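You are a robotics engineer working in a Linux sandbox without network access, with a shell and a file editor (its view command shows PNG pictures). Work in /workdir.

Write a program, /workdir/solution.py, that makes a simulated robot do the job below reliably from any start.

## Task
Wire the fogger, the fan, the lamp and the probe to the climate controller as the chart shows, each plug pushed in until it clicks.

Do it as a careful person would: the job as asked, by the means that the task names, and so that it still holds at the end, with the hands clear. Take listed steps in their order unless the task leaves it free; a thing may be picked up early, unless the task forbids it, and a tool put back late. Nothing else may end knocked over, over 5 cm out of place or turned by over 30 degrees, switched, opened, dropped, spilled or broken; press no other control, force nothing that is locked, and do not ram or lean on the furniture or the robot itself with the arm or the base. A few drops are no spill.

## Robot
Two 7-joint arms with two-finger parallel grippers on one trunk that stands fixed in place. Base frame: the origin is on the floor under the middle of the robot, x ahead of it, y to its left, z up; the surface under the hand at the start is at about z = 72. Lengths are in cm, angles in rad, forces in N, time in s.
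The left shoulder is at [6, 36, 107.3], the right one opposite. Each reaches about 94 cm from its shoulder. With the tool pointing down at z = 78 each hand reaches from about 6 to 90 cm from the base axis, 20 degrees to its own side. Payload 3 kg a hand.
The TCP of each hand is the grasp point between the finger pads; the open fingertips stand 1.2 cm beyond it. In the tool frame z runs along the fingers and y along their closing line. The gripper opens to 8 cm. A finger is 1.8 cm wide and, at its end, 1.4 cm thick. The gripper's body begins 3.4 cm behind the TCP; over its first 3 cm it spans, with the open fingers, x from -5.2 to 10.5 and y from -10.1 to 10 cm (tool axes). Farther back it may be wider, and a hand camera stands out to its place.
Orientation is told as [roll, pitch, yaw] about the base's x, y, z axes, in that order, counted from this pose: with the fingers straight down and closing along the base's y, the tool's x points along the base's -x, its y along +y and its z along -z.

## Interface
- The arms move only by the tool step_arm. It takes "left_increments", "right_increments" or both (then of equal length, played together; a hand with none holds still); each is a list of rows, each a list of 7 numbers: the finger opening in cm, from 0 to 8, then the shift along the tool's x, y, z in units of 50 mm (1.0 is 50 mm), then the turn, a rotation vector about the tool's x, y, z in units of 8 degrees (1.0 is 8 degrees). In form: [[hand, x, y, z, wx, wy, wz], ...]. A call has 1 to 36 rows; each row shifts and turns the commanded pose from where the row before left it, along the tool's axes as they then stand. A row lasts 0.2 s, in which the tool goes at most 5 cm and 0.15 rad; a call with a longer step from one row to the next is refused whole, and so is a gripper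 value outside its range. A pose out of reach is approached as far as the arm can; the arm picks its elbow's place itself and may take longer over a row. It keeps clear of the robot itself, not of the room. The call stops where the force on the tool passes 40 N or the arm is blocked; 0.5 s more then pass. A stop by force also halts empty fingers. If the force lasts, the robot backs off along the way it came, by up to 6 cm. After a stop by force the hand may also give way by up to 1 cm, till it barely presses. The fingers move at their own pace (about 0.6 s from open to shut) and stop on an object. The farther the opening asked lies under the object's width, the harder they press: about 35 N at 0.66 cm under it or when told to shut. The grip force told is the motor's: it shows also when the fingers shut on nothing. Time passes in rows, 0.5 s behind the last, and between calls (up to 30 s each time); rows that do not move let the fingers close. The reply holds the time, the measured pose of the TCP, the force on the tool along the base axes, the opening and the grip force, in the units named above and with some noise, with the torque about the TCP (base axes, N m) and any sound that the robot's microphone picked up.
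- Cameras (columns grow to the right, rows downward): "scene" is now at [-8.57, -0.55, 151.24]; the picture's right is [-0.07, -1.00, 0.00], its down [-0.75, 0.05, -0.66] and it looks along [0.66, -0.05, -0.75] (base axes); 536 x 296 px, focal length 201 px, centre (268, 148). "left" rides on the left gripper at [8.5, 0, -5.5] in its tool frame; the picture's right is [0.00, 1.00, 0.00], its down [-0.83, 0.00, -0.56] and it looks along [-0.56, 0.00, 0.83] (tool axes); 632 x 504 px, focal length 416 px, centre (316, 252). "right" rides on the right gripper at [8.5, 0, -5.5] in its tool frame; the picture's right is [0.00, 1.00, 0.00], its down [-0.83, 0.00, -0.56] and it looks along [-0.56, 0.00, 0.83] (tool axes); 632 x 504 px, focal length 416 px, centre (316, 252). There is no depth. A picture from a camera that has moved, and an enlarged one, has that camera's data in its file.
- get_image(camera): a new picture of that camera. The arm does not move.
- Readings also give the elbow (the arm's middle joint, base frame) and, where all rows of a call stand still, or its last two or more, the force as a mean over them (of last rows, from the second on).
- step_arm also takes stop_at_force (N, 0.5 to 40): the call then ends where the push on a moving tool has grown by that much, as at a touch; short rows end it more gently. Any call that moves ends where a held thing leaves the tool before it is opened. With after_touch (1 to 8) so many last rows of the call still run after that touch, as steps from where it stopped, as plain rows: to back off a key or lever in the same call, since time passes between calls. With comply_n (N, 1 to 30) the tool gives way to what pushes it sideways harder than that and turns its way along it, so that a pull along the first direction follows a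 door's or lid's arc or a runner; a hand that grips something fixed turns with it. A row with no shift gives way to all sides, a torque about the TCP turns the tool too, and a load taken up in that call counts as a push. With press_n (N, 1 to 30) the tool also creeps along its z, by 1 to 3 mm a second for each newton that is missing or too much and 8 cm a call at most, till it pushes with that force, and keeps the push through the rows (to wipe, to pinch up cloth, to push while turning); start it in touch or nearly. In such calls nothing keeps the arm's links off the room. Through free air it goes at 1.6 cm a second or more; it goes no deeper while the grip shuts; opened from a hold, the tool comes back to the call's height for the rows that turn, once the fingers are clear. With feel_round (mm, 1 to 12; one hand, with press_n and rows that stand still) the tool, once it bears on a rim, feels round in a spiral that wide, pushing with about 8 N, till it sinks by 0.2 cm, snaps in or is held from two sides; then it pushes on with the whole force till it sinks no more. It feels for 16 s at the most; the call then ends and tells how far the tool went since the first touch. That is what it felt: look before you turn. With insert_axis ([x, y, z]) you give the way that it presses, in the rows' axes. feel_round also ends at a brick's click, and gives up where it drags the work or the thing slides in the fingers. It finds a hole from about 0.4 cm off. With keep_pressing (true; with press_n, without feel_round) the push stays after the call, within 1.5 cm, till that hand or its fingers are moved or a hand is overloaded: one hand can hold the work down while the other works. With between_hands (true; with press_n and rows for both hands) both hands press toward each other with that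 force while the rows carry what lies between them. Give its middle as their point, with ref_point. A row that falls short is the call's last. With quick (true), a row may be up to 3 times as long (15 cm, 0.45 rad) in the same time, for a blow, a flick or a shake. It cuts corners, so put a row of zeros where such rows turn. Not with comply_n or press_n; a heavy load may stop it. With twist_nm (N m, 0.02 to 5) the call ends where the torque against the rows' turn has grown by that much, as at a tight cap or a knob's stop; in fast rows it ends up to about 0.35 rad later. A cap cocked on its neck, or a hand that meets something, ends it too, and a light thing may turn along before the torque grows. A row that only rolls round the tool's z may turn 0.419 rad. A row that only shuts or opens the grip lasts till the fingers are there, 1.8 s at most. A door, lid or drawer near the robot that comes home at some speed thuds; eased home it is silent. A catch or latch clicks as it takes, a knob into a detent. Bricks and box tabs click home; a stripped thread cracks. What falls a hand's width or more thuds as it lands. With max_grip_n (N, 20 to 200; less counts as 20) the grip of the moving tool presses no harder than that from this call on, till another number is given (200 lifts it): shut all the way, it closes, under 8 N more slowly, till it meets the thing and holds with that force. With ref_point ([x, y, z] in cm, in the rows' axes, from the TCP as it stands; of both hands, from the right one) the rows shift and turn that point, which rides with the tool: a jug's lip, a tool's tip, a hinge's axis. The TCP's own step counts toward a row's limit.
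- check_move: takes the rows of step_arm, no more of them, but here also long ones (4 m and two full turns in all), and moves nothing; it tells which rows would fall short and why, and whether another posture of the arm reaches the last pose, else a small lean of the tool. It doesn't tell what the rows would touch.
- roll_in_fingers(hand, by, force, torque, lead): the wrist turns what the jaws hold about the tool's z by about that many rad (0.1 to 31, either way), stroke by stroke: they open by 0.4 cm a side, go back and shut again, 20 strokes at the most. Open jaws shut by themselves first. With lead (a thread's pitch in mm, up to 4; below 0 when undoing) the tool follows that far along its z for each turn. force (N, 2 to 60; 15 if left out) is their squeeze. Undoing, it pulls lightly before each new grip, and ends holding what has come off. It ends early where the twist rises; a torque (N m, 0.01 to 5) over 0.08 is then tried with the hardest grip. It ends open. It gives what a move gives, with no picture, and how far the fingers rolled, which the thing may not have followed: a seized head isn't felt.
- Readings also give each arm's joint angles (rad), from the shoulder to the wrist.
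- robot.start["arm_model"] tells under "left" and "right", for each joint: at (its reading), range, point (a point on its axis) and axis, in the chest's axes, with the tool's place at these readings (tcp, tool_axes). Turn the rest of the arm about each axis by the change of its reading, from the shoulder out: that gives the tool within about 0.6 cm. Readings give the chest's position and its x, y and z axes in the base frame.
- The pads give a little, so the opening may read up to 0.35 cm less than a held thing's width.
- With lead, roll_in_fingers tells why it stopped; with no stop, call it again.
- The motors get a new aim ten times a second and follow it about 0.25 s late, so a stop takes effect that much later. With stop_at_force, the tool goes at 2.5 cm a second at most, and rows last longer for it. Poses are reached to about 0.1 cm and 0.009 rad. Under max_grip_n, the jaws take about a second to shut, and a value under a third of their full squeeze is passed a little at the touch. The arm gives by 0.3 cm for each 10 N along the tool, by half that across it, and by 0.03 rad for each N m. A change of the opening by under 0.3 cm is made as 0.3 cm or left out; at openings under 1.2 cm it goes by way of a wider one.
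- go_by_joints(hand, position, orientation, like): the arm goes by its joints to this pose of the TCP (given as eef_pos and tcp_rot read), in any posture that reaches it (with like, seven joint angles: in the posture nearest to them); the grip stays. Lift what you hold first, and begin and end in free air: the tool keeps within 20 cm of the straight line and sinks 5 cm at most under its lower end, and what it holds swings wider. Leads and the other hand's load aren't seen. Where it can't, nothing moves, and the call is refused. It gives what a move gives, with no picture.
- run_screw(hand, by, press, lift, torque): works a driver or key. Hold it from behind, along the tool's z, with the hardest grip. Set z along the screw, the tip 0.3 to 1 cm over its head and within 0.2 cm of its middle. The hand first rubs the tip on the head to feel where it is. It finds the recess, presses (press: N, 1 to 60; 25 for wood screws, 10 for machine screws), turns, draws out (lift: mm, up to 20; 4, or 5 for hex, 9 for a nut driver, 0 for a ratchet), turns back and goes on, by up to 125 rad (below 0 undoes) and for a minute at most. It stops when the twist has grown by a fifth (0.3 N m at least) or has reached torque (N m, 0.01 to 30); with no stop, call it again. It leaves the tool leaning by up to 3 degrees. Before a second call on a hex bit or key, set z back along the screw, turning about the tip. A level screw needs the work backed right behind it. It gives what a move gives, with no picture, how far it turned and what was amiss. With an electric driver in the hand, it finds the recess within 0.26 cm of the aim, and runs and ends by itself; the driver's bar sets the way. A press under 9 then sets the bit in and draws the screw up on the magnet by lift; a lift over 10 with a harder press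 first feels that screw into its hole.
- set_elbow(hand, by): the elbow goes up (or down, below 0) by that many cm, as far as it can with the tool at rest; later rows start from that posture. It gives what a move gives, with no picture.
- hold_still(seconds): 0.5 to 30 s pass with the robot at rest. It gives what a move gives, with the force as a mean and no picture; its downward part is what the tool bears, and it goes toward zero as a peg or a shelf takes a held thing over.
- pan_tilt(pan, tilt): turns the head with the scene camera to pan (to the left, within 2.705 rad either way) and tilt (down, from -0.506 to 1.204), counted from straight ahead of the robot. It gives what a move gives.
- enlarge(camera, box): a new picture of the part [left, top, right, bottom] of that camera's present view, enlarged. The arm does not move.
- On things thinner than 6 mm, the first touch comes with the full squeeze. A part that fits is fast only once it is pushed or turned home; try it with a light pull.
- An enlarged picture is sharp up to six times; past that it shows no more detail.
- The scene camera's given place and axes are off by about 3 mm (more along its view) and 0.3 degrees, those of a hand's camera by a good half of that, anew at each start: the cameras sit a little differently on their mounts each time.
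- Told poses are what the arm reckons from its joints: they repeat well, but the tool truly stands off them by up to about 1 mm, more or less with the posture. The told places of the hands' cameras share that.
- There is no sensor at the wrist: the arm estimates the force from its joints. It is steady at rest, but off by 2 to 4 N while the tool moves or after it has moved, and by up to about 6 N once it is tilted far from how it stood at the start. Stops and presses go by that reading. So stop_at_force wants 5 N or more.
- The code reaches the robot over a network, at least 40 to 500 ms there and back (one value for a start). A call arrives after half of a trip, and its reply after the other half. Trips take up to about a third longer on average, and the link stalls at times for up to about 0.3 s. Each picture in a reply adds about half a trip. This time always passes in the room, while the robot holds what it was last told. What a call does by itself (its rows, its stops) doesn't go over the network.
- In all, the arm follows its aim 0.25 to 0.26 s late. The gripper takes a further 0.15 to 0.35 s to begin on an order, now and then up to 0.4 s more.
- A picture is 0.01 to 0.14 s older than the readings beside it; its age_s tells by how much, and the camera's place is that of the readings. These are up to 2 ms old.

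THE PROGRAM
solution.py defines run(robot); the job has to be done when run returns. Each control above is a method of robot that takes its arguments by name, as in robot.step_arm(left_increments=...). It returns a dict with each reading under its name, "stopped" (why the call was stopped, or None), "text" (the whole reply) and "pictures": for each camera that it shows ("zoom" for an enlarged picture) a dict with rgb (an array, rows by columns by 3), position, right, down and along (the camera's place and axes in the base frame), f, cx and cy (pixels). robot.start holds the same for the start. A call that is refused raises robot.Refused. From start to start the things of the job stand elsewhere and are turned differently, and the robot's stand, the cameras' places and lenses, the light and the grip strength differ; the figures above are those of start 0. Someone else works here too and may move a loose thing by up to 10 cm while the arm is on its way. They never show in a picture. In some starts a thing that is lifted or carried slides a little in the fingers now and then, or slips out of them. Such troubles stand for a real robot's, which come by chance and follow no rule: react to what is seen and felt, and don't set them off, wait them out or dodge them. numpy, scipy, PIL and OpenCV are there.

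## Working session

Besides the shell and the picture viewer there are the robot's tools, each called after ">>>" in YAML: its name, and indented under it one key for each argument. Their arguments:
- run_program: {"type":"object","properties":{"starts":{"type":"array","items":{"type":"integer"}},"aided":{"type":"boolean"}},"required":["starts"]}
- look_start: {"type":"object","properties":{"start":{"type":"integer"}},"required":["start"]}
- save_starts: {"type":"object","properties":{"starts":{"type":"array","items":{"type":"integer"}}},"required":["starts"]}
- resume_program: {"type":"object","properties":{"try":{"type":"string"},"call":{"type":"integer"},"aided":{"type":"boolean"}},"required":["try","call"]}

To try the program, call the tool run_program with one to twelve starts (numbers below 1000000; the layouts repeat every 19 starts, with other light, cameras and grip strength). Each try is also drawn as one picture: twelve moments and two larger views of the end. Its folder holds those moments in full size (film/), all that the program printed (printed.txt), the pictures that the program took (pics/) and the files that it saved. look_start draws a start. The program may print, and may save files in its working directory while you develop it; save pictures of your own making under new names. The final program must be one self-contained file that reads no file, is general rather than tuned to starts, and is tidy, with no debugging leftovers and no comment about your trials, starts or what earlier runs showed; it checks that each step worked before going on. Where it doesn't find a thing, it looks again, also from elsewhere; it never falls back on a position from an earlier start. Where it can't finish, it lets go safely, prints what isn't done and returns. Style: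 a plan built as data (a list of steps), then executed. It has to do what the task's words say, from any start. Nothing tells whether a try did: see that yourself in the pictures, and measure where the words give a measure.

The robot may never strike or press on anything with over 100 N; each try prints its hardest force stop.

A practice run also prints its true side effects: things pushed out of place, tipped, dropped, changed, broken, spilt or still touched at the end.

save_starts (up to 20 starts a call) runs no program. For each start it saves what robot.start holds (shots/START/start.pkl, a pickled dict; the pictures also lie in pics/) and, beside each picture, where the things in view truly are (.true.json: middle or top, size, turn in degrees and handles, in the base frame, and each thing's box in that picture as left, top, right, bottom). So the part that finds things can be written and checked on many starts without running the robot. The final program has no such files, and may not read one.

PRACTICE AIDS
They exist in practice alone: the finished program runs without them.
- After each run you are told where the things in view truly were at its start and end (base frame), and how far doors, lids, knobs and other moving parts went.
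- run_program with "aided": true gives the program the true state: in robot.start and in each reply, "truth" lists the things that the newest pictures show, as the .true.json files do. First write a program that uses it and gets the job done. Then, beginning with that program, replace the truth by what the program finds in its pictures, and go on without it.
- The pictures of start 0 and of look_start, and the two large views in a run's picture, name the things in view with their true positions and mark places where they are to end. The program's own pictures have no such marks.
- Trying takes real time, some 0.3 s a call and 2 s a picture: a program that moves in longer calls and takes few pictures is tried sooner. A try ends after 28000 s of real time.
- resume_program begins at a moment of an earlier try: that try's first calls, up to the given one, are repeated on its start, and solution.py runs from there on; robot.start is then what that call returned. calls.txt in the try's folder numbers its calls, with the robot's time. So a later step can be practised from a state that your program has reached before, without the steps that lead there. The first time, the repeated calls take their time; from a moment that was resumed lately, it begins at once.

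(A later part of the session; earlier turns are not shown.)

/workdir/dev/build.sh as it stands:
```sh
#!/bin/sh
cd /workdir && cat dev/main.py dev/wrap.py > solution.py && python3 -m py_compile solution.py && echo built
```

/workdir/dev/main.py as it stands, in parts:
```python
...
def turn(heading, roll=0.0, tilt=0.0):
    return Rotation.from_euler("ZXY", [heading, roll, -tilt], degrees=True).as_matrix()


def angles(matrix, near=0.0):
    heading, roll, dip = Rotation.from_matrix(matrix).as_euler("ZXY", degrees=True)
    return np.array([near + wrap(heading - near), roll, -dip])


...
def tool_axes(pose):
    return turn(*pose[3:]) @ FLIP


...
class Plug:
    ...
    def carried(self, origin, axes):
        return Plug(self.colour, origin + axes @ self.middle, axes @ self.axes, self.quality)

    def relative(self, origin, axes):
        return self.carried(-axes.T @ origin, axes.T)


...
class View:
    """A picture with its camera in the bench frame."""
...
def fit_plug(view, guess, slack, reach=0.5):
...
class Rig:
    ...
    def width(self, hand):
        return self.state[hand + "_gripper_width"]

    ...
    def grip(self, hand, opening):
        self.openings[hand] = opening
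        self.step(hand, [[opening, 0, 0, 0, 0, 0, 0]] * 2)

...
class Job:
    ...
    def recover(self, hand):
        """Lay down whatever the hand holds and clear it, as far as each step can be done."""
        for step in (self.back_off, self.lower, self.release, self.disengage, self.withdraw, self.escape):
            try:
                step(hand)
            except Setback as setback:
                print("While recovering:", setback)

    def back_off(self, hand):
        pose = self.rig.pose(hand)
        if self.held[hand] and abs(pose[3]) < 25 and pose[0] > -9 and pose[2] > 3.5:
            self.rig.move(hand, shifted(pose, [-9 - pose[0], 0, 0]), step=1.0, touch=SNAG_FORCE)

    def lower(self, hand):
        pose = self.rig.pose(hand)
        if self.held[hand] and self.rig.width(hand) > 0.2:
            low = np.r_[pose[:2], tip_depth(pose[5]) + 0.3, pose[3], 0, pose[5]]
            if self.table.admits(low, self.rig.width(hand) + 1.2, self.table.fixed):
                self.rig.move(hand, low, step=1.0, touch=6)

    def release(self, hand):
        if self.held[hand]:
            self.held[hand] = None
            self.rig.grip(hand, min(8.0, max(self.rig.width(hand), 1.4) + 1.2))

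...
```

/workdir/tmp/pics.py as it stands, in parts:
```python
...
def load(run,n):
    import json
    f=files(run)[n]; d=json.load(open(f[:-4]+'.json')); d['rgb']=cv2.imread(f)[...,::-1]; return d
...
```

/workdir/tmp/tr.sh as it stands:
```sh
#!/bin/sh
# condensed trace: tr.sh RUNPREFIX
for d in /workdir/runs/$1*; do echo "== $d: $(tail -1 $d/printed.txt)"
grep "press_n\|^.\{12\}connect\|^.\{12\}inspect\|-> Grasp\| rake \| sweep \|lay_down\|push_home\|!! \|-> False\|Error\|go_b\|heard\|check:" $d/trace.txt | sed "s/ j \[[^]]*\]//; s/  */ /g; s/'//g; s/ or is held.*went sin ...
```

>>> run_program:
  starts: [5,9,10,7,13,12]
  aided: true

```text
start 5: the program ran to its end; ended at 507 s after 356 calls; force stops 0; side effects: none; picture: runs/015_start5/film.png
truly, at the start (base frame, cm): blue lead middle [62.6, 2.1, 72.2]; blue plug middle [59.8, 30.4, 72.7], turned 6.0 degrees; blue plug middle [65.3, -26.3, 72.7], turned -174.0 degrees; yellow lead middle [57.8, -5.3, 72.2]; yellow plug middle [52.7, 26.2, 72.7], turned 9.0 degrees; yellow plug middle [63.1, -36.9, 72.7], turned -171.0 degrees; red lead middle [47.8, 17.7, 72.2]; green lead middle [65.2, 23.8, 72.3]; green plug middle [62.3, 45.1, 72.7], turned 5.0 degrees
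truly, at the end (base frame, cm): blue lead middle [57.6, 9.1, 73.4]; blue plug middle [66.9, 30.5, 76.0], turned -89.0 degrees; blue plug middle [67.0, -12.0, 76.0], turned -90.0 degrees; yellow lead middle [57.0, 0.5, 73.5]; yellow plug middle [66.9, 25.5, 76.0], turned -89.0 degrees; yellow plug middle [67.0, -23.9, 76.0], turned -92.0 degrees; red lead middle [56.8, -7.7, 73.4]; red plug middle [66.9, 20.5, 76.0], turned -89.0 degrees; red plug middle [67.0, -36.0, 76.0], turned -91.0 degrees; green lead middle [60.8, 21.8, 73.1]; green plug middle [67.2, 35.5, 76.0], turned -90.0 degrees
sim 506 s, real 722 s, 356 calls

start 9: the program ran to its end; ended at 496 s after 348 calls; force stops 0; side effects: none; picture: runs/015_start9/film.png
truly, at the start (base frame, cm): blue lead middle [56.7, 6.2, 72.2]; blue plug middle [59.7, 34.5, 72.7], turned -8.0 degrees; blue plug middle [54.3, -22.2, 72.7], turned 176.0 degrees; yellow lead middle [46.0, 0.7, 72.2]; yellow plug middle [46.2, 32.7, 72.7], turned 0.0 degrees; yellow plug middle [45.9, -31.2, 72.7], turned 180.0 degrees; red lead middle [38.3, 15.2, 72.2]; red plug middle [44.9, 50.1, 72.7], turned -11.0 degrees; red plug middle [31.6, -19.6, 72.7], turned 169.0 degrees; green lead middle [60.8, 23.6, 72.4]; green plug middle [57.2, 37.8, 72.7], turned -23.0 degrees; wiring chart middle [88.0, 5.3, 90.3], turned -70.0 degrees
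truly, at the end (base frame, cm): blue lead middle [52.5, 9.2, 73.4]; blue plug middle [61.9, 30.5, 76.0], turned -89.0 degrees; blue plug middle [62.0, -12.0, 76.0], turned -91.0 degrees; yellow lead middle [51.7, 0.7, 73.5]; yellow plug middle [62.0, 25.5, 76.0], turned -89.0 degrees; yellow plug middle [62.0, -24.0, 76.0], turned -91.0 degrees; red lead middle [51.8, -7.7, 73.3]; red plug middle [62.0, 20.5, 76.0], turned -90.0 degrees; red plug middle [62.0, -35.9, 76.0], turned -91.0 degrees; green lead middle [58.5, 22.0, 73.0]; green plug middle [62.2, 35.6, 76.0], turned -91.0 degrees
Trying again: the fingers met something beside the green plug for the PROBE socket
sim 494 s, real 745 s, 348 calls

start 10: the program ran to its end; ended at 409 s after 297 calls; force stops 1, the hardest at 40 N; side effects: none; picture: runs/015_start10/film.png
truly, at the start (base frame, cm): blue lead middle [56.5, -10.1, 72.2]; blue plug middle [53.2, 18.2, 72.7], turned 7.0 degrees; blue plug middle [59.8, -38.4, 72.7], turned -173.0 degrees; yellow lead middle [46.8, -14.4, 72.2]; yellow plug middle [45.2, 17.5, 72.7], turned -1.0 degrees; yellow plug middle [48.4, -46.3, 72.7], turned -177.0 degrees; red lead middle [45.8, 0.8, 72.3]; red plug middle [52.6, 35.1, 72.7], turned -9.0 degrees; red plug middle [39.8, -33.7, 72.7], turned 169.0 degrees; green lead middle [59.2, 7.2, 72.3]; green plug middle [61.5, 27.9, 72.7], turned -7.0 degrees
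truly, at the end (base frame, cm): blue lead middle [52.4, -5.8, 73.5]; blue plug middle [62.0, 15.5, 76.0], turned -90.0 degrees; blue plug middle [61.9, -26.9, 76.0], turned -92.0 degrees; yellow lead middle [51.7, -14.4, 73.5]; yellow plug middle [62.0, 10.5, 76.0], turned -90.0 degrees; yellow plug middle [62.0, -39.0, 76.0], turned -91.0 degrees; red lead middle [51.8, -22.7, 73.3]; red plug middle [62.0, 5.5, 76.0], turned -90.0 degrees; red plug middle [62.0, -50.9, 76.0], turned -91.0 degrees; green lead middle [55.3, 5.7, 73.1]; green plug middle [62.2, 20.5, 75.9], turned -90.0 degrees
Trying again: the right arm was stopped: stopped in row 3 (right hand): the held thing left the tool; the commanded pose is now the measured one
While recovering: the right arm was stopped: stopped in row 3 (right hand): the force on the tool passed its limit at 40 N (the readings are from after the stop); the commanded pose is now the measured one
sim 408 s, real 610 s, 297 calls

start 7: the program ran to its end; ended at 389 s after 282 calls; force stops 0; side effects: none; picture: runs/015_start7/film.png
truly, at the start (base frame, cm): blue lead middle [59.6, -1.7, 72.2]; blue plug middle [54.6, 26.3, 72.7], turned 9.0 degrees; blue plug middle [64.5, -29.8, 72.7], turned -170.0 degrees; yellow lead middle [56.9, -13.6, 72.3]; yellow plug middle [57.4, 18.4, 72.9], turned -5.0 degrees; yellow plug middle [57.7, -45.6, 72.7], turned -179.0 degrees; red lead middle [49.3, 2.2, 72.2]; red plug middle [55.4, 37.2, 72.7], turned -12.0 degrees; red plug middle [43.2, -32.7, 72.7], turned 170.0 degrees; green lead middle [71.1, 8.5, 72.3]; green plug middle [69.1, 29.6, 72.7], turned 6.0 degrees
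truly, at the end (base frame, cm): blue lead middle [62.6, -6.0, 73.5]; blue plug middle [72.0, 15.5, 76.0], turned -89.0 degrees; blue plug middle [71.9, -27.0, 76.0], turned -91.0 degrees; yellow lead middle [62.1, -14.2, 73.4]; yellow plug middle [72.0, 10.5, 76.0], turned -89.0 degrees; yellow plug middle [72.0, -39.0, 76.0], turned -90.0 degrees; red lead middle [62.2, -22.8, 73.3]; red plug middle [72.0, 5.5, 76.0], turned -90.0 degrees; red plug middle [72.0, -51.0, 76.0], turned -90.0 degrees; green lead middle [65.4, 6.2, 73.1]; green plug middle [72.2, 20.5, 76.0], turned -90.0 degrees; wiring chart middle [99.4, -15.4, 90.3], turned -92.0 degrees
sim 388 s, real 660 s, 282 calls

start 13: the program ran to its end; ended at 454 s after 259 calls; force stops 0; side effects: none; picture: runs/015_start13/film.png
truly, at the start (base frame, cm): blue lead middle [41.7, 4.0, 72.4]; blue plug middle [48.7, -23.0, 72.9], turned -173.0 degrees; yellow lead middle [47.7, -12.2, 72.2]; yellow plug middle [48.4, 19.7, 72.7], turned -1.0 degrees; yellow plug middle [46.9, -44.2, 72.7], turned 179.0 degrees; red lead middle [41.5, -1.0, 72.2]; red plug middle [35.7, -36.0, 72.7], turned 171.0 degrees; green lead middle [60.0, 12.4, 72.3]; green plug middle [58.5, 32.6, 72.7], turned 7.0 degrees; wiring chart middle [90.6, -8.9, 90.3], turned -78.0 degrees
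truly, at the end (base frame, cm): blue lead middle [52.4, -0.9, 73.5]; blue plug middle [62.0, 20.5, 76.0], turned -89.0 degrees; blue plug middle [62.0, -21.9, 76.0], turned -91.0 degrees; yellow lead middle [51.7, -9.4, 73.5]; yellow plug middle [62.0, 15.5, 76.0], turned -89.0 degrees; yellow plug middle [62.0, -34.0, 76.0], turned -91.0 degrees; red lead middle [51.9, -17.7, 73.4]; red plug middle [62.0, 10.5, 76.0], turned -90.0 degrees; red plug middle [62.0, -46.0, 76.1], turned -90.0 degrees; green lead middle [55.8, 10.4, 73.0]; green plug middle [62.2, 25.5, 76.0], turned -89.0 degrees
sim 451 s, real 610 s, 259 calls

start 12: the program ran to its end; ended at 438 s after 282 calls; force stops 0; side effects: none; picture: runs/015_start12/film.png
truly, at the start (base frame, cm): blue lead middle [45.4, -2.4, 72.3]; blue plug middle [46.4, 25.6, 72.7], turned 0.0 degrees; blue plug middle [35.4, -27.7, 72.7], turned 136.0 degrees; yellow lead middle [50.7, -20.6, 72.2]; yellow plug middle [57.5, 10.7, 72.7], turned -12.0 degrees; yellow plug middle [44.0, -51.9, 72.7], turned 168.0 degrees; red lead middle [46.0, -11.9, 72.3]; red plug middle [40.0, 22.8, 72.7], turned 11.0 degrees; red plug middle [52.6, -46.2, 72.7], turned -179.0 degrees; green lead middle [59.7, 7.4, 72.3]; green plug middle [58.5, 27.5, 72.7], turned -6.0 degrees
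truly, at the end (base frame, cm): blue lead middle [52.4, -5.8, 73.5]; blue plug middle [62.0, 15.5, 76.0], turned -90.0 degrees; blue plug middle [62.0, -26.9, 76.0], turned -92.0 degrees; yellow lead middle [51.7, -14.4, 73.6]; yellow plug middle [62.0, 10.5, 76.0], turned -89.0 degrees; yellow plug middle [62.0, -39.0, 76.0], turned -90.0 degrees; red lead middle [51.8, -22.7, 73.3]; red plug middle [62.0, 5.5, 76.0], turned -90.0 degrees; red plug middle [62.0, -51.0, 76.0], turned -90.0 degrees; green lead middle [55.9, 5.4, 73.1]; green plug middle [62.2, 20.6, 76.0], turned -91.0 degrees
sim 436 s, real 603 s, 282 calls
```

```bash
cd /workdir; n=$(grep -m1 "!! the right arm" runs/015_start10/trace.txt | awk '{print $1}'); awk -v n=$n '$1>=n-14 && $1<=n+14' runs/015_start10/trace.txt | sed "s/ j \[[^]]*\]//; s/  */ /g; s/'//g" | cut -c1-190 | grep -v "get_image\|enlarge\|plug_at_socket\|lead_across"; echo; n=$(grep -m1 "!! the fingers met" runs/015_start9/trace.txt | awk '{print $1}'); awk -v n=$n '$1>=n-6 && $1<=n+1' runs/015_start9/trace.txt | sed "s/ j \[[^]]*\]//; s/  */ /g; s/'//g" | cut -c1-190 | grep -v "get_image\|enlarge\|plug_at_socket"; grep -c " sweep " runs/015*/trace.txt;  grep -c " rake " runs/015*/trace.txt
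```

```text
 29 41.5 . step r 1 [-17.01 -43 36.04 -89.87 -0.24 34.21] F [2.3, 1.3, -1.3] w 7.99 el 56 
 30 41.5 Plug(blue [-7.4 -51.29 0.7] [-87.94 0 -0] q1.00) TRUE-est [0.09 0.03 0] yaw -88.0 tilt 90
 30 41.5 Plug(red [-23.76 -46.55 0.7] [-100.38 -0 0] q1.00) TRUE-est [0.02 -0.02 0] yaw -101.0 tilt 90
 30 41.5 Plug(yellow [-15.17 -59.08 0.7] [-86.64 -0 0] q0.99) TRUE-est [0.11 -0.04 -0] yaw -87.0 tilt 90
 30 41.5 best_grasp blue/right Plug(blue [-7.4 -51.29 0.7] [-87.94 0 -0] q1.00)
 31 41.5 -> Grasp([-7.56 -51.14 1.6 -42.94 0 45] open 4.8 straight False cost 7.0)
 31 41.5 pick blue/right Plug(blue [-7.4 -51.29 0.7] [-87.94 0 -0] q1.00) Grasp([-7.56 -51.14 1.6 -42.94 0 45] open 4.8 straight False cost 7.0)
 33 45.0 . step r 11 [-7.48 -51.13 8.54 -42.89 0.12 45.21] F [4.1, 2.2, 1.1] w 4.79 el 55 
 35 48.5 . step r 14 {stop_at_force: 6} [-7.45 -51.19 1.69 -42.94 -0.16 44.81] F [3.8, 1.2, 1.0] w 4.79 el 56 
 36 50.4 . step r 2 [-7.46 -51.19 1.69 -42.94 -0.16 44.81] F [3.9, 1.4, 1.0] w 2.95 el 56 
 37 52.8 . step r 2 {stop_at_force: 10.0} [-7.53 -51.19 6.17 -42.94 -0.16 44.81] F [3.3, 2.9, 0.0] w 2.95 el 55 
 38 52.8 measure_held right View
 39 52.8 held Plug(blue [-7.38 -51.33 4.83] [-87.73 -0.01 0.02] q0.99) rel Plug(blue [0.21 0 -1.34] [-44.79 0.24 0.04] q0.99) TRUE-est [-0.03 -0.03 0.37] yaw -88.0 tilt 90
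 39 52.8 lay_down blue/right Plug(blue [-7.4 -51.29 0.7] [-87.94 0 -0] q1.00)
 40 52.8 carry blue/right [-20.14 -56.85 6.04 -45.21 0 44.81]
 42 59.3 . step r 8 {stop_at_force: 10.0} [-20.07 -56.92 6.05 -45.11 0.08 44.92] F [2.9, 1.1, 0.7] w 2.95 el 54 
 43 60.2 . step r 3 [-20.18 -56.83 4.1 -45.3 0 44.92] F [3.9, 1.2, 0.8] w 1.84 el 54 e held thing left the tool; the commanded pose is now the measured one
 43 60.2 !! the right arm was stopped: stopped in row 3 (right hand): the held thing left the tool; the commanded pose is now the measured one
 43 60.2 !! the right arm was stopped: stopped in row 3 (right hand): the held thing left the tool; the commanded pose is now the measured one
 43 60.2 recover right
 43 60.2 back_off right
 43 60.2 lower right
 44 61.6 . step r 3 {stop_at_force: 6} [-20.16 -56.89 2.92 -45.3 0 44.92] F [3.2, 0.9, 0.3] w 0.0 el 54 s are from after the stop); the commanded pose is now the measured one
 44 61.6 !! the right arm was stopped: stopped in row 3 (right hand): the force on the tool passed its limit at 40 N (the readings are from after the stop); the commanded pose is now the mea
 44 61.6 release right
 45 62.9 . step r 2 [-20.17 -56.88 2.93 -45.3 0 44.92] F [2.9, 0.8, 0.3] w 2.59 el 54 
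 45 62.9 disengage right
 46 68.0 . step r 12 {stop_at_force: 7} [-20.17 -56.86 13.94 -45.3 0 44.92] F [2.4, 2.0, 2.1] w 2.59 el 54 
 48 70.4 . step r 9 [-16.99 -42.95 36.05 -90.16 0.1 33.98] F [1.7, 0.1, -0.7] w 2.59 el 56 
 48 70.4 escape right
 48 70.4 move_next_out right 
 48 70.4 survey right
 49 71.8 . step r 1 [-16.96 -43.02 35.94 -89.59 0 34.03] F [2.2, -0.1, 0.2] w 7.99 el 56 
 50 71.8 Plug(blue [-19.86 -57.68 0.7] [-78.75 0 0] q0.99) TRUE-est [0.1 -0.06 0] yaw -80.0 tilt 90
 50 71.8 Plug(red [-23.78 -46.53 0.7] [-98.63 -0 0] q1.00) TRUE-est [0.04 -0.04 0] yaw -101.0 tilt 90
 50 71.8 Plug(yellow [-15.17 -59.04 0.7] [-86.82 -0 0] q0.97) TRUE-est [0.12 -0.18 0] yaw -87.0 tilt 90
 50 71.8 connect blue/left
 50 71.8 try_connecting blue/left
 50 71.8 survey left (0, 0, 0)
 51 73.7 . step r 4 [-17.1 -59.01 35.98 -90.06 -0.1 33.92] F [2.1, 1.0, -0.8] w 7.99 el 54 
 52 75.8 . step l 4 [-17.01 -1.9 36 89.88 0.1 33.98] F [-0.4, -1.2, 0.2] w 7.99 el 121 
 53 75.8 Plug(blue [-10.5 -2.82 0.7] [82.14 -0 -0] q1.00) TRUE-est [0.05 0.44 0] yaw 82.0 tilt 90
 53 75.8 Plug(red [-11.48 22.03 0.7] [80.46 -0 -0] q0.99) TRUE-est [0.06 0.28 0] yaw 81.0 tilt 90
 53 75.8 Plug(green [-2.49 14.6 0.7] [83.4 -0 -0] q0.98) TRUE-est [0.02 0.58 0] yaw 83.0 tilt 90
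 53 75.8 Plug(yellow [-18.76 4.34 0.7] [89.84 -0 0] q1.00) TRUE-est [0.06 0.33 0] yaw 89.0 tilt 90
 53 75.8 best_grasp blue/left Plug(blue [-10.5 -2.82 0.7] [82.14 -0 -0] q1.00)
 54 75.8 -> Grasp([-10.63 -3.77 1.6 82.14 0 45] open 2.5 straight True cost 0.0)
 54 75.8 pick blue/left Plug(blue [-10.5 -2.82 0.7] [82.14 -0 -0] q1.00) Grasp([-10.63 -3.77 1.6 82.14 0 45] open 2.5 straight True cost 0.0)
 56 78.9 . step l 10 [-10.63 -3.76 8.67 82.31 0 45.21] F [-0.3, 0.2, -0.2] w 2.48 el 113 

 11 18.3 . step l 4 [-17.01 -1.9 35.96 89.88 -0.09 34.09] F [-1.0, 0.4, -1.4] w 8.0 el 110 
 12 18.3 Plug(blue [-4.14 6.55 0.7] [80.84 -0 0] q0.91) TRUE-est [0.12 0.11 0] yaw 82.0 tilt 90
 12 18.3 Plug(red [-18.96 21.87 0.7] [80.03 0 -0] q0.94) TRUE-est [0 0.26 0] yaw 79.0 tilt 90
 12 18.3 Plug(green [-6.73 9.55 0.7] [73.97 -0 -0] q0.72) TRUE-est [0.18 0.39 0] yaw 67.0 tilt 90
 12 18.3 Plug(yellow [-17.6 4.66 0.7] [90.26 0 0] q0.92) TRUE-est [0.1 0.08 0] yaw 90.0 tilt 90
 12 18.3 best_grasp green/left Plug(green [-6.73 9.55 0.7] [73.97 -0 -0] q0.72)
 13 18.3 -> Grasp([-6.62 9.93 1.32 118.97 0 0] open 4.8 straight False cost 8.4)
 13 18.3 pick green/left Plug(green [-6.73 9.55 0.7] [73.97 -0 -0] q0.72) Grasp([-6.62 9.93 1.32 118.97 0 0] open 4.8 straight False cost 8.4)
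 15 23.0 . step l 11 [-6.56 9.77 8.33 118.99 -0.11 0.11] F [-0.6, 2.3, -1.1] w 4.8 el 113 
 16 23.0 lead_across View Plug(green [-6.62 9.51 0.7] [67.55 -0 0] q0.66) 0.45
 17 27.0 . step l 16 {stop_at_force: 6} [-6.45 9.97 2.64 118.99 -0.23 0.11] F [-1.3, 1.4, 0.4] w 4.8 el 113 ommanded pose now lies on the rows line, as far along as the tool got
 17 27.0 !! the fingers met something beside the green plug for the PROBE socket
 17 27.0 !! the fingers met something beside the green plug for the PROBE socket
 17 27.0 recover left
 17 27.0 back_off left
 17 27.0 lower left
 17 27.0 release left
 17 27.0 disengage left
 18 33.0 . step l 12 {stop_at_force: 7} [-6.54 10.04 14.01 118.99 -0.11 0.11] F [-0.2, 0.7, -2.1] w 4.8 el 113 
runs/015_start10/trace.txt:0
runs/015_start12/trace.txt:0
runs/015_start13/trace.txt:0
runs/015_start5/trace.txt:0
runs/015_start7/trace.txt:0
runs/015_start9/trace.txt:0
runs/015_start10/trace.txt:1
runs/015_start12/trace.txt:0
runs/015_start13/trace.txt:0
runs/015_start5/trace.txt:2
runs/015_start7/trace.txt:0
runs/015_start9/trace.txt:2
```

```bash
cd /workdir; python3 - <<'EOF'
s=open('dev/main.py').read()
def rep(a,b,n=1):
    global s
    assert s.count(a)==n,(a,s.count(a))
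    s=s.replace(a,b)
rep('''        for step in (self.back_off, self.lower, self.release, self.disengage, self.withdraw, self.escape):''',
'''        for step in (self.check_hold, self.back_off, self.lower, self.release, self.disengage, self.withdraw, self.escape):''')
rep('''    def back_off(self, hand):''','''    def check_hold(self, hand):
        if self.held[hand]:
            self.rig.grip(hand, 0.0)
            if self.rig.width(hand) < 0.9:
                self.release(hand)

    def back_off(self, hand):''')
rep("if self.held[hand] and self.rig.width(hand) > 0.2:","if self.held[hand]:")
open('dev/main.py','w').write(s)
EOF
dev/build.sh; cp dev/main.py dev/main_v3.py
```

```text
built
```

>>> run_program:
  starts: [20,22,27,34,35,37,1000,1001]
  aided: true

```text
start 20: the program ran to its end; ended at 402 s after 317 calls; force stops 0; side effects: none; picture: runs/016_start20/film.png
truly, at the start (base frame, cm): blue lead middle [42.4, 5.3, 72.2]; blue plug middle [41.2, -23.1, 72.7], turned 178.0 degrees; yellow lead middle [51.2, 0.1, 72.3]; yellow plug middle [56.3, -31.3, 72.8], turned -163.0 degrees; red lead middle [54.5, -5.1, 72.2]; red plug middle [55.1, 30.4, 72.7], turned -1.0 degrees; red plug middle [53.8, -40.4, 72.7], turned -176.0 degrees; green lead middle [61.1, 19.7, 72.4]; green plug middle [60.4, 41.6, 72.7], turned 4.0 degrees; wiring chart middle [90.0, -2.8, 90.3], turned -74.0 degrees
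truly, at the end (base frame, cm): blue lead middle [52.4, 3.8, 73.6]; blue plug middle [62.0, 25.5, 76.0], turned -90.0 degrees; blue plug middle [62.0, -17.0, 76.0], turned -90.0 degrees; yellow lead middle [52.3, -3.5, 73.3]; yellow plug middle [62.0, 20.5, 76.0], turned -90.0 degrees; yellow plug middle [62.0, -29.0, 76.0], turned -91.0 degrees; red lead middle [52.6, -12.2, 73.5]; red plug middle [62.0, 15.5, 76.0], turned -90.0 degrees; red plug middle [62.0, -41.0, 76.0], turned -91.0 degrees; green lead middle [55.8, 17.3, 73.2]; green plug middle [62.2, 30.5, 76.0], turned -90.0 degrees
Trying again: a cord runs over the yellow plug for the lamp socket between the fingers
sim 401 s, real 650 s, 317 calls

start 22: the program ran to its end; ended at 392 s after 276 calls; force stops 0; side effects: none; picture: runs/016_start22/film.png
truly, at the start (base frame, cm): blue lead middle [49.4, 9.4, 72.2]; blue plug middle [51.4, 37.8, 72.7], turned -3.0 degrees; blue plug middle [47.4, -18.9, 72.7], turned 176.0 degrees; yellow lead middle [50.9, -3.5, 72.2]; yellow plug middle [53.9, 28.3, 72.7], turned -6.0 degrees; yellow plug middle [47.5, -35.3, 72.7], turned 173.0 degrees; red lead middle [51.6, -0.8, 72.4]; red plug middle [47.6, 34.3, 72.7], turned 1.0 degrees; red plug middle [54.4, -36.0, 72.7], turned -174.0 degrees; green lead middle [62.3, 16.8, 72.3]; green plug middle [65.5, 37.3, 72.7], turned -7.0 degrees
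truly, at the end (base frame, cm): blue lead middle [57.3, 4.1, 73.5]; blue plug middle [66.9, 25.5, 76.0], turned -88.0 degrees; blue plug middle [66.9, -16.9, 75.9], turned -91.0 degrees; yellow lead middle [56.6, -4.3, 73.5]; yellow plug middle [67.0, 20.5, 76.0], turned -89.0 degrees; yellow plug middle [67.0, -28.9, 76.0], turned -91.0 degrees; red lead middle [56.9, -12.4, 73.2]; red plug middle [67.0, 15.5, 76.0], turned -90.0 degrees; red plug middle [67.0, -40.9, 75.9], turned -92.0 degrees; green lead middle [60.2, 16.0, 73.1]; green plug middle [67.2, 30.5, 76.0], turned -90.0 degrees
sim 391 s, real 614 s, 276 calls

start 27: the program ran to its end; ended at 586 s after 393 calls; force stops 0; side effects: none; picture: runs/016_start27/film.png
truly, at the start (base frame, cm): blue lead middle [56.5, -1.6, 72.2]; blue plug middle [57.8, 26.9, 72.7], turned -3.0 degrees; blue plug middle [56.8, -30.0, 72.7], turned -176.0 degrees; yellow lead middle [52.3, -20.3, 72.3]; yellow plug middle [47.5, 11.2, 72.7], turned 1.0 degrees; yellow plug middle [57.3, -51.9, 72.7], turned -171.0 degrees; red lead middle [50.3, -1.5, 72.2]; red plug middle [49.8, 33.9, 72.7], turned 1.0 degrees; red plug middle [50.6, -36.9, 72.7], turned -180.0 degrees; green lead middle [61.7, 10.7, 72.5]; green plug middle [61.3, 32.6, 72.7], turned -6.0 degrees; wiring chart middle [90.7, -10.4, 90.3], turned -97.0 degrees
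truly, at the end (base frame, cm): blue lead middle [52.8, -5.8, 73.5]; blue plug middle [62.0, 15.5, 76.0], turned -90.0 degrees; blue plug middle [62.0, -26.9, 76.0], turned -91.0 degrees; yellow lead middle [51.8, -13.8, 73.5]; yellow plug middle [62.0, 10.5, 76.0], turned -89.0 degrees; yellow plug middle [61.9, -38.9, 76.0], turned -92.0 degrees; red lead middle [52.6, -21.4, 73.1]; red plug middle [61.9, 5.5, 76.0], turned -89.0 degrees; red plug middle [62.0, -50.9, 76.0], turned -91.0 degrees; green lead middle [55.8, 7.5, 73.3]; green plug middle [62.2, 20.5, 76.0], turned -89.0 degrees
Trying again: a cord runs over the blue plug for the FOG socket between the fingers
Trying again: a cord runs over the blue plug for the FOG socket between the fingers
Trying again: a cord runs over the blue plug for the FOG socket between the fingers
sim 584 s, real 876 s, 393 calls

start 34: the program ran to its end; ended at 585 s after 350 calls; force stops 0; side effects: none; picture: runs/016_start34/film.png
truly, at the start (base frame, cm): blue lead middle [48.8, 0.7, 72.3]; blue plug middle [43.4, 28.6, 72.7], turned 9.0 degrees; blue plug middle [54.0, -27.3, 72.7], turned -170.0 degrees; yellow lead middle [58.6, -13.1, 72.2]; yellow plug middle [57.9, 18.9, 72.7], turned 1.0 degrees; yellow plug middle [59.4, -45.1, 72.7], turned -179.0 degrees; red lead middle [45.8, 0.5, 72.2]; red plug middle [44.7, 36.0, 72.7], turned 3.0 degrees; red plug middle [46.8, -34.9, 72.7], turned -178.0 degrees; green lead middle [60.3, 17.5, 72.3]; green plug middle [59.2, 37.5, 72.7], turned -2.0 degrees; wiring chart middle [94.5, -0.4, 90.3], turned -86.0 degrees
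truly, at the end (base frame, cm): blue lead middle [52.4, 3.7, 73.5]; blue plug middle [61.9, 25.4, 76.0], turned -88.0 degrees; blue plug middle [62.0, -17.0, 76.0], turned -91.0 degrees; yellow lead middle [52.2, -3.6, 73.6]; yellow plug middle [61.9, 20.5, 76.0], turned -90.0 degrees; yellow plug middle [62.0, -29.0, 76.0], turned -91.0 degrees; red lead middle [51.5, -12.6, 73.4]; red plug middle [62.0, 15.5, 76.0], turned -89.0 degrees; red plug middle [62.0, -41.0, 76.0], turned -91.0 degrees; green lead middle [56.2, 15.6, 73.0]; green plug middle [62.2, 30.5, 76.1], turned -90.0 degrees
Trying again: a cord runs over the blue plug for the FOG socket between the fingers
sim 582 s, real 793 s, 350 calls

start 35: the program ran to its end; ended at 655 s after 460 calls; force stops 1, the hardest at 40 N; side effects: none; picture: runs/016_start35/film.png
truly, at the start (base frame, cm): blue lead middle [54.6, 8.4, 72.2]; blue plug middle [59.3, 36.4, 72.7], turned -6.0 degrees; blue plug middle [49.0, -19.5, 72.7], turned 169.0 degrees; yellow lead middle [63.2, -1.7, 72.2]; yellow plug middle [62.2, 30.2, 72.7], turned 2.0 degrees; yellow plug middle [64.2, -33.7, 72.7], turned -178.0 degrees; red lead middle [59.7, 8.3, 72.2]; red plug middle [61.0, 43.8, 72.7], turned 1.0 degrees; red plug middle [58.1, -27.2, 72.7], turned 178.0 degrees; green lead middle [65.4, 22.8, 72.3]; green plug middle [65.0, 43.5, 72.7], turned 3.0 degrees; wiring chart middle [86.5, -2.1, 90.3], turned -73.0 degrees
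truly, at the end (base frame, cm): blue lead middle [57.4, 9.1, 73.4]; blue plug middle [66.9, 30.5, 76.0], turned -88.0 degrees; blue plug middle [67.0, -12.0, 76.0], turned -90.0 degrees; yellow lead middle [56.7, 0.9, 73.5]; yellow plug middle [67.0, 25.5, 76.0], turned -89.0 degrees; yellow plug middle [67.0, -23.9, 76.0], turned -92.0 degrees; red lead middle [57.2, -7.0, 73.4]; red plug middle [67.0, 20.5, 76.0], turned -90.0 degrees; red plug middle [67.0, -35.9, 76.0], turned -91.0 degrees; green lead middle [60.8, 20.5, 73.0]; green plug middle [67.2, 35.5, 76.0], turned -90.0 degrees; wiring chart middle [86.5, -2.1, 90.3], turned -73.0 degrees
Trying again: a cord runs over the yellow plug for the LIGHT socket between the fingers
sim 654 s, real 872 s, 460 calls

start 37: the program ran to its end; ended at 513 s after 388 calls; force stops 0; side effects: none; picture: runs/016_start37/film.png
truly, at the start (base frame, cm): blue lead middle [51.2, -1.0, 72.3]; blue plug middle [49.2, 27.3, 72.7], turned 5.0 degrees; blue plug middle [54.3, -29.3, 72.7], turned -174.0 degrees; yellow lead middle [57.5, -23.8, 72.2]; yellow plug middle [51.9, 7.6, 72.7], turned 1.0 degrees; yellow plug middle [63.1, -55.2, 72.7], turned -170.0 degrees; red lead middle [55.3, -7.2, 72.3]; red plug middle [62.1, 27.4, 72.7], turned -11.0 degrees; red plug middle [48.2, -41.8, 72.7], turned 169.0 degrees; green lead middle [65.0, 8.5, 72.4]; green plug middle [69.5, 28.6, 72.7], turned 5.0 degrees; wiring chart middle [90.1, -16.8, 90.3], turned -70.0 degrees
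truly, at the end (base frame, cm): blue lead middle [57.5, -6.5, 73.5]; blue plug middle [66.9, 15.5, 76.0], turned -90.0 degrees; blue plug middle [67.0, -27.0, 76.0], turned -90.0 degrees; yellow lead middle [56.7, -14.1, 73.5]; yellow plug middle [66.9, 10.6, 76.0], turned -91.0 degrees; yellow plug middle [67.0, -38.9, 76.0], turned -91.0 degrees; red lead middle [57.3, -22.0, 73.3]; red plug middle [67.0, 5.5, 76.0], turned -89.0 degrees; red plug middle [67.0, -50.9, 76.0], turned -91.0 degrees; green lead middle [61.3, 7.4, 73.1]; green plug middle [67.2, 20.5, 76.0], turned -90.0 degrees; wiring chart middle [90.1, -16.8, 90.3], turned -70.0 degrees
Trying again: the yellow plug for the LIGHT socket is no longer where it was
sim 512 s, real 792 s, 388 calls

start 1000: the program ran to its end; ended at 350 s after 277 calls; force stops 0; side effects: none; picture: runs/016_start1000/film.png
truly, at the start (base frame, cm): blue lead middle [45.4, -2.4, 72.3]; blue plug middle [46.4, 25.6, 72.7], turned 0.0 degrees; blue plug middle [35.4, -27.7, 72.7], turned 136.0 degrees; yellow lead middle [50.7, -20.6, 72.2]; yellow plug middle [57.5, 10.7, 72.7], turned -12.0 degrees; red lead middle [46.0, -11.9, 72.3]; red plug middle [40.0, 22.8, 72.7], turned 11.0 degrees; red plug middle [52.6, -46.2, 72.7], turned -179.0 degrees; green lead middle [59.7, 7.4, 72.3]; green plug middle [58.5, 27.5, 72.7], turned -6.0 degrees; wiring chart middle [91.7, 1.0, 90.3], turned -79.0 degrees
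truly, at the end (base frame, cm): blue lead middle [52.5, -5.9, 73.5]; blue plug middle [62.0, 15.5, 76.0], turned -90.0 degrees; blue plug middle [62.0, -27.0, 76.0], turned -90.0 degrees; yellow lead middle [51.7, -14.4, 73.6]; yellow plug middle [62.0, 10.5, 76.0], turned -89.0 degrees; yellow plug middle [62.0, -39.0, 76.0], turned -90.0 degrees; red lead middle [51.7, -22.6, 73.3]; red plug middle [62.0, 5.5, 76.0], turned -90.0 degrees; red plug middle [62.0, -50.9, 76.0], turned -92.0 degrees; green lead middle [55.9, 5.3, 73.1]; green plug middle [62.2, 20.5, 76.0], turned -90.0 degrees
sim 349 s, real 576 s, 277 calls

start 1001: the program ran to its end; ended at 389 s after 263 calls; force stops 0; side effects: none; picture: runs/016_start1001/film.png
truly, at the start (base frame, cm): blue lead middle [41.7, 4.0, 72.4]; blue plug middle [40.8, 30.4, 72.7], turned -31.0 degrees; blue plug middle [48.7, -23.1, 72.9], turned -173.0 degrees; yellow lead middle [47.6, -12.3, 72.2]; yellow plug middle [48.4, 19.7, 72.7], turned -1.0 degrees; yellow plug middle [46.9, -44.2, 72.7], turned 179.0 degrees; red lead middle [41.5, -1.0, 72.2]; red plug middle [47.3, 33.9, 72.7], turned -9.0 degrees; red plug middle [35.7, -36.0, 72.7], turned 171.0 degrees; green lead middle [60.0, 12.4, 72.3]; green plug middle [58.5, 32.6, 72.7], turned 7.0 degrees; wiring chart middle [90.6, -9.0, 90.3], turned -78.0 degrees
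truly, at the end (base frame, cm): blue lead middle [52.5, -1.0, 73.5]; blue plug middle [62.0, 20.5, 76.0], turned -90.0 degrees; blue plug middle [62.0, -22.0, 76.0], turned -90.0 degrees; yellow lead middle [51.7, -9.5, 73.5]; yellow plug middle [61.9, 15.5, 76.0], turned -89.0 degrees; yellow plug middle [62.0, -34.0, 76.0], turned -90.0 degrees; red lead middle [51.9, -17.6, 73.3]; red plug middle [62.0, 10.5, 76.0], turned -90.0 degrees; red plug middle [62.0, -46.0, 76.0], turned -90.0 degrees; green lead middle [55.9, 10.4, 73.0]; green plug middle [62.2, 25.5, 76.0], turned -90.0 degrees
sim 387 s, real 602 s, 263 calls
```

```bash
cd /workdir; for s in 27 35 37; do tmp/tr.sh 016_start$s 125 | grep -v "fr: 3.*heard\|go_b\|True cost [01]\|fr: 3.*\]$\|fr: 3.*\] h" | sed 's/Plug(//; s/straight //'; done | cut -c1-125
```

```text
== /workdir/runs/016_start27: sim 584 s, real 876 s, 393 calls
 16 20.6 -> Grasp([-6.4 -43.05 1.6 -21.01 0 45] open 6.4 False cost 8.3)
 16 20.6 rake blue/right blue [-6.2 -43.13 0.7] [-86.01 0 -0] q1.00)
 31 41.6 -> Grasp([-9.19 -42.89 1.98 -57.35 0 45] open 4.0 False cost 7.8)
 39 53.3 lay_down blue/right blue [-9.08 -43.07 0.7] [-92.35 0 -0] q0.92)
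 51 68.0 -> Grasp([-5.79 -65.09 1.6 -34.74 0 45] open 4.8 False cost 7.0)
 63 83.1 lay_down yellow/right yellow [-5.61 -65.21 0.7] [-79.74 0 -0] q0.97)
 75 103.1 connect blue/left
 79 107.6 -> Grasp([-5.6 11.92 1.7 103.17 0 0] open 3.2 False cost 7.5)
 87 120.2 !! a cord runs over the blue plug for the FOG socket between the fingers
 96 136.5 -> Grasp([-5.6 12.12 1.32 103.97 0 0] open 2.5 False cost 5.4)
 104 148.6 !! a cord runs over the blue plug for the FOG socket between the fingers
 114 166.0 -> Grasp([-5.45 12.18 1.32 102.94 0 0] open 2.5 False cost 5.4)
 122 178.2 !! a cord runs over the blue plug for the FOG socket between the fingers
 132 196.2 -> Grasp([-5.2 12.49 1.7 99.37 0 0] open 2.5 False cost 6.9)
 140 208.4 lay_down blue/left blue [-5.13 12.1 0.7] [99.37 0 -0] q1.00)
 178 265.6 connect blue/right
 200 299.5 . step r 10 {25, fr: 3} [-2.04 -39.73 4.91 -0.16 -14.95 44.44] F [-3.1, -1.8, 2.5] w 1.33 el 59: [0.61, -0.07, 0.1
 213 316.7 connect red/left
 240 368.3 connect red/right
 278 426.5 connect yellow/left
 299 455.9 . step l 10 {25, fr: 3} [-2.59 -2.51 5.09 -0.82 0.29 43.89] F [-2.0, -0.9, 2.6] w 1.32 el 118: [0.69, -0.04, 0.1] 
 305 464.4 connect yellow/right
 334 506.9 connect green/left
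 338 510.1 -> Grasp([-1.94 19.65 1.56 83.15 0 20] open 2.5 False cost 5.0)
 346 522.3 lay_down green/left green [-1.98 19.25 0.7] [83.15 0 -0] q1.00)
 381 577.6 inspect
== /workdir/runs/016_start35: sim 654 s, real 872 s, 460 calls
 13 18.7 -> Grasp([-9.31 8.17 1.98 58.91 0 45] open 4.0 False cost 7.2)
 21 31.6 lay_down blue/left blue [-9.2 8.35 0.7] [83.91 0 -0] q0.88)
 33 46.3 -> Grasp([-6.35 2.07 1.98 37.35 0 45] open 5.6 False cost 9.2)
 33 46.3 rake yellow/left yellow [-6.19 2.2 0.7] [92.35 0 0] q0.97)
 47 68.0 -> Grasp([-9.7 1.82 1.98 68.51 0 45] open 4.0 False cost 7.2)
 55 80.2 !! a cord runs over the yellow plug for the LIGHT socket between the fingers
 64 95.9 -> Grasp([-9.67 1.57 1.98 68.17 0 45] open 3.2 True cost 2.0)
 72 107.9 lay_down yellow/left yellow [-9.41 2.49 0.7] [76.17 0 -0] q1.00)
 86 128.8 rake yellow/right yellow [-3.83 -59.74 0.7] [-86.72 0 -0] q0.97)
 107 155.1 -> Grasp([-10.07 -55.18 1.98 -66.73 0 45] open 4.0 False cost 7.2)
 115 167.1 lay_down red/right red [-9.99 -55.38 0.7] [-91.73 0 -0] q1.00)
 127 182.3 -> Grasp([-7.91 -59.64 1.6 -43.06 0 45] open 5.6 False cost 7.7)
 127 182.3 rake yellow/right yellow [-7.75 -59.78 0.7] [-98.06 0 -0] q0.99)
 148 208.4 -> Grasp([-11.25 -59.62 1.32 -109.05 0 0] open 2.5 False cost 5.0)
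 156 220.9 lay_down yellow/right yellow [-11.25 -59.62 0.7] [-109.05 0 -0] q1.00)
 167 237.7 connect blue/left
 194 281.8 connect blue/right
 209 297.3 sweep blue/right blue [-18.76 -46.38 0.7] [-94.73 0 -0] q0.60) yellow
 240 344.2 . step r 10 {25, fr: 3} [-2.05 -40.03 4.89 1.14 -0.29 44.06] F [-1.4, 0.0, -0.7] w 1.33 el 49: [0.64, 0.04, 0.08] 
 255 362.3 connect red/left
 259 367.2 -> Grasp([-8.26 12.4 1.32 96.59 0 0] open 3.2 False cost 6.0)
 267 380.3 lay_down red/left red [-8.26 12.4 0.7] [81.59 0 0] q0.94)
 295 428.1 . step l 10 {25, fr: 3} [-2.33 -7.52 4.93 0.89 -0.36 45.04] F [-1.2, 2.1, -0.1] w 1.31 el 109: [0.73, 0.01, 0.06] 
 301 436.8 connect red/right
 326 469.2 . step r 10 {25, fr: 3} [-1.91 -63.73 4.86 -0.75 -15.37 44.86] F [-3.8, 1.1, 0.1] w 1.31 el 43: [0.58, -0.02, 0.07
 341 488.1 connect yellow/left
 362 518.9 . step l 10 {25, fr: 3} [-2.46 -2.74 4.92 -0.47 15.86 44.81] F [-3.0, 1.5, -1.0] w 1.31 el 107: [0.65, -0.06, 0.02
 369 529.1 connect yellow/right
 399 572.7 connect green/left
 403 577.1 -> Grasp([-3.52 15.29 1.32 91.62 0 0] open 2.5 False cost 5.0)
 411 589.6 lay_down green/left green [-3.52 15.29 0.7] [91.62 0 -0] q0.96)
 440 635.0 . step l 10 {25, fr: 3} [-2.38 7.28 4.85 0.08 14.8 45.08] F [-1.6, -0.4, -0.8] w 1.33 el 108: [0.98, -0.04, 0.06] 
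 448 646.7 inspect
== /workdir/runs/016_start37: sim 512 s, real 792 s, 388 calls
 12 16.3 rake green/left green [1.03 15.51 0.7] [95.62 0 -0] q1.00)
 27 38.8 -> Grasp([-5.42 -67.97 1.6 -33.65 0 45] open 4.8 False cost 7.4)
 39 54.8 lay_down yellow/right yellow [-5.16 -68.48 0.7] [-78.65 0 -0] q0.87)
 51 71.2 connect blue/left
 78 112.6 connect blue/right
 97 131.7 lay_down blue/right blue [-13.83 -42.37 0.7] [-85.43 0 -0] q1.00)
 139 186.1 -> Grasp([-13.01 -7.38 1.98 54.84 0 45] open 2.5 False cost 7.5)
 142 189.4 !! the yellow plug for the LIGHT socket is no longer where it was
 151 200.7 sweep yellow/left yellow [-12.23 -5.74 0.7] [72.46 0 0] q0.52) blue
 170 225.5 lay_down yellow/left yellow [-12.13 -5.77 0.7] [73.14 0 -0] q1.00)
 184 242.3 connect red/left
 188 246.5 -> Grasp([-6.85 13.1 1.32 90.85 0 0] open 2.5 False cost 5.0)
 196 257.9 lay_down red/left red [-6.85 13.1 0.7] [90.85 0 0] q0.97)
 230 307.5 connect red/right
 253 338.0 . step r 10 {25, fr: 3} [-1.77 -64.04 4.98 0.51 0.12 43.89] F [0.7, -1.2, -3.8] w 1.32 el 28: [0.67, -0.04, 0.09] 
 269 357.7 connect yellow/left
 291 394.1 . step l 6 {30} [-2.66 -2.43 5 -2.53 0.69 44.81] F [-30.1, 6.0, 8.0] w 1.32 el 116 heard: snap
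 299 404.0 connect yellow/right
 321 433.6 . step r 10 {25, fr: 3} [-1.86 -51.82 4.91 -1.26 -15.16 43.95] F [1.9, 0.0, -4.2] w 1.32 el 55: [0.75, -0.01, 0.11
 328 442.7 connect green/left
 332 445.7 -> Grasp([-3.62 16.24 1.32 106.68 0 0] open 2.5 False cost 5.0)
 340 457.2 lay_down green/left green [-3.62 16.24 0.7] [106.68 0 -0] q0.97)
 376 505.7 inspect
```

```bash
cd /workdir; grep "after the stop" runs/016_start35/trace.txt | sed "s/ j \[[^]]*\]//; s/  */ /g" | cut -c1-150; grep -h "measure_held" runs/016_start37/trace.txt -A2 | awk '$1>85 && $1<100' | grep " held" | cut -c1-200; python3 tmp/pics.py 016_start27 82 86 103 121; cp tmp/a.png tmp/b.png;  python3 tmp/pics.py 016_start35 54 209 223 85; python3 -c "
import cv2,numpy as np
a=cv2.imread('tmp/b.png');b=cv2.imread('tmp/a.png');cv2.imwrite('tmp/a.png',cv2.resize(np.hstack([a,b]),None,fx=.62,fy=.62,interpolation=cv2.INTER_AREA))"
```

```text
 112 164.6 . step r 2 [-10.25 -54.9 1.97 -66.6 0 45.09] F [-0.2, 1.2, 1.0] w 2.14 el 51 s are from after the stop); the commanded pose is now the meas
  90  126.6         held Plug(blue [-13.99 -42.65 4.99] [-86.69 -0.04 -0.1] q0.83) rel Plug(blue [0.9 0.03 -1.48] [-1.4 0.04 -0.02] q0.83) TRUE-est [0.1 0.47 0.21] yaw -85.0 tilt 90
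  97  131.7         held Plug(blue [-6.62 -40.34 6.11] [2.76 -14.01 -15.7] q0.67) rel Plug(blue [0.7 -0.3 -1.38] [1.27 0.87 -16.01] q0.67) TRUE-est [-0.19 0.42 -0.01] yaw 1.0 tilt 91
```

View /workdir/tmp/a.png

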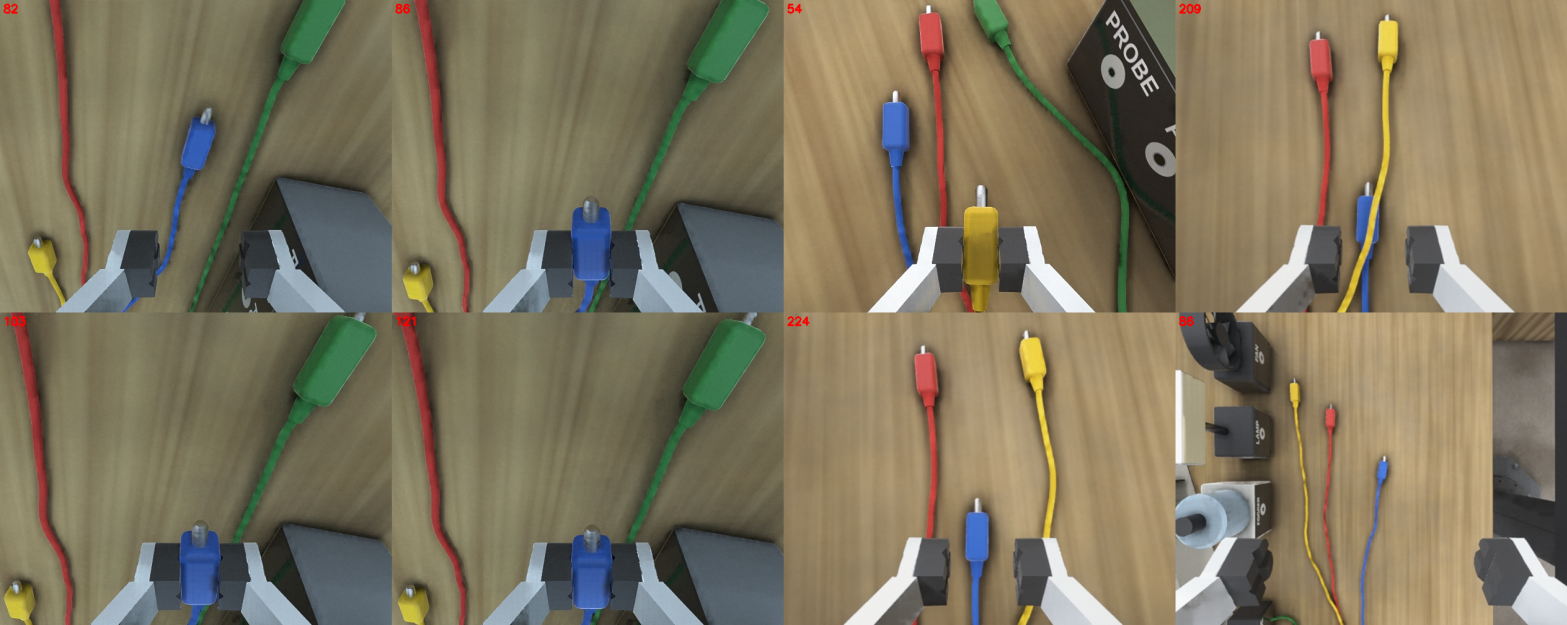

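```bash
cd /workdir; cat > tmp/t8.py <<'EOF'
"in-hand tight vs free fit against truth"
import sys,re,glob,os,pickle,numpy as np; sys.path.insert(0,'dev'); sys.path.insert(0,'tmp')
import main as M, pics
V=lambda s:np.array(s.split(),float)
R=[]
for d in sorted(glob.glob('runs/01[2-6]_*')):
  run=os.path.basename(d)
  for l in open(f'{d}/trace.txt'):
    if ' bench ' in l: o,a=map(V,re.findall(r'\[(.*?)\]',l)); A=M.turn(a[0])
    m=re.search(r'\. step ([lr]) .*?\[(.*?)\] F .* w (\S+)',l)
    if m: pose=V(m[2]); w=float(m[3])
    m=re.search(r'held Plug\((\w+) \[(.*?)\] \[(.*?)\] q(.*?)\) rel.*TRUE-est \[(.*?)\] yaw (\S+) tilt (\S+)',l)
    if m and pose[5]>38 and w<1.6:
        R.append((run,int(l[:4]),m[1],pose,o,A,V(m[2]),V(m[3]),V(m[2])+V(m[5]),float(m[6]),float(m[7])))
pickle.dump(R,open('tmp/held.pkl','wb')); print(len(R))
out=[]
for run,n,c,pose,o,A,est,ang,true,yaw,tilt in R:
    v=M.View(pics.load(run,n),o,A)
    g=M.Plug(c,np.array([0.95,0,-1.0]),np.eye(3)).relative(np.zeros(3),M.turn(0,0,45)@M.FLIP).carried(pose[:3],M.tool_axes(pose))
    p=M.fit_plug(v,g,(0.6,0.3,0.3,0.2,1.2,4)); f=M.fit_plug(v,p,(0.6,0.3,0.4,0.2,15,6))
    out.append((run,n,c,tilt-90,yaw,M.angles(p.axes)[2],M.angles(f.axes)[2],p.quality,f.quality,ang[2]))
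T=np.array([o[3:] for o in out])
print('true tilt',np.percentile(T[:,0],[0,2,10,50,90,98,100]),'free-true',np.percentile(T[:,3]-T[:,0],[0,2,10,50,90,98,100]).round(1),'q',np.percentile(T[:,4],[0,2,10,50]).round(2))
for o in out:
    if abs(o[3])>5 or abs(o[6])>8 or abs(o[9])>8: print(o[0],o[1],o[2],'true %.0f yaw %.0f tight %.0f free %.0f q %.2f %.2f used %.0f'%o[3:])
EOF
python3 tmp/t8.py
```

```text
362
true tilt [-13.  -2.   0.   0.   1.   4.   5.] free-true [-5.6 -3.2 -1.9  0.6  3.   4.5  9.5] q [0.44 0.55 0.63 0.82]
012_start17 259 yellow true -13 yaw -119 tight 0 free -4 q 0.65 0.83 used -0
012_start17 267 yellow true -12 yaw 1 tight 1 free -4 q 0.82 0.82 used 1
013_start4 49 blue true 0 yaw 97 tight 0 free 0 q 0.54 0.54 used 16
014_start2 54 yellow true 0 yaw 18 tight -0 free -3 q 0.84 0.87 used -17
015_start9 300 green true 0 yaw 58 tight 0 free 1 q 0.52 0.58 used -20
016_start35 115 red true 0 yaw -67 tight 0 free 0 q 0.56 0.82 used -17
016_start37 97 blue true 1 yaw 1 tight 0 free 2 q 0.59 0.58 used -16
```

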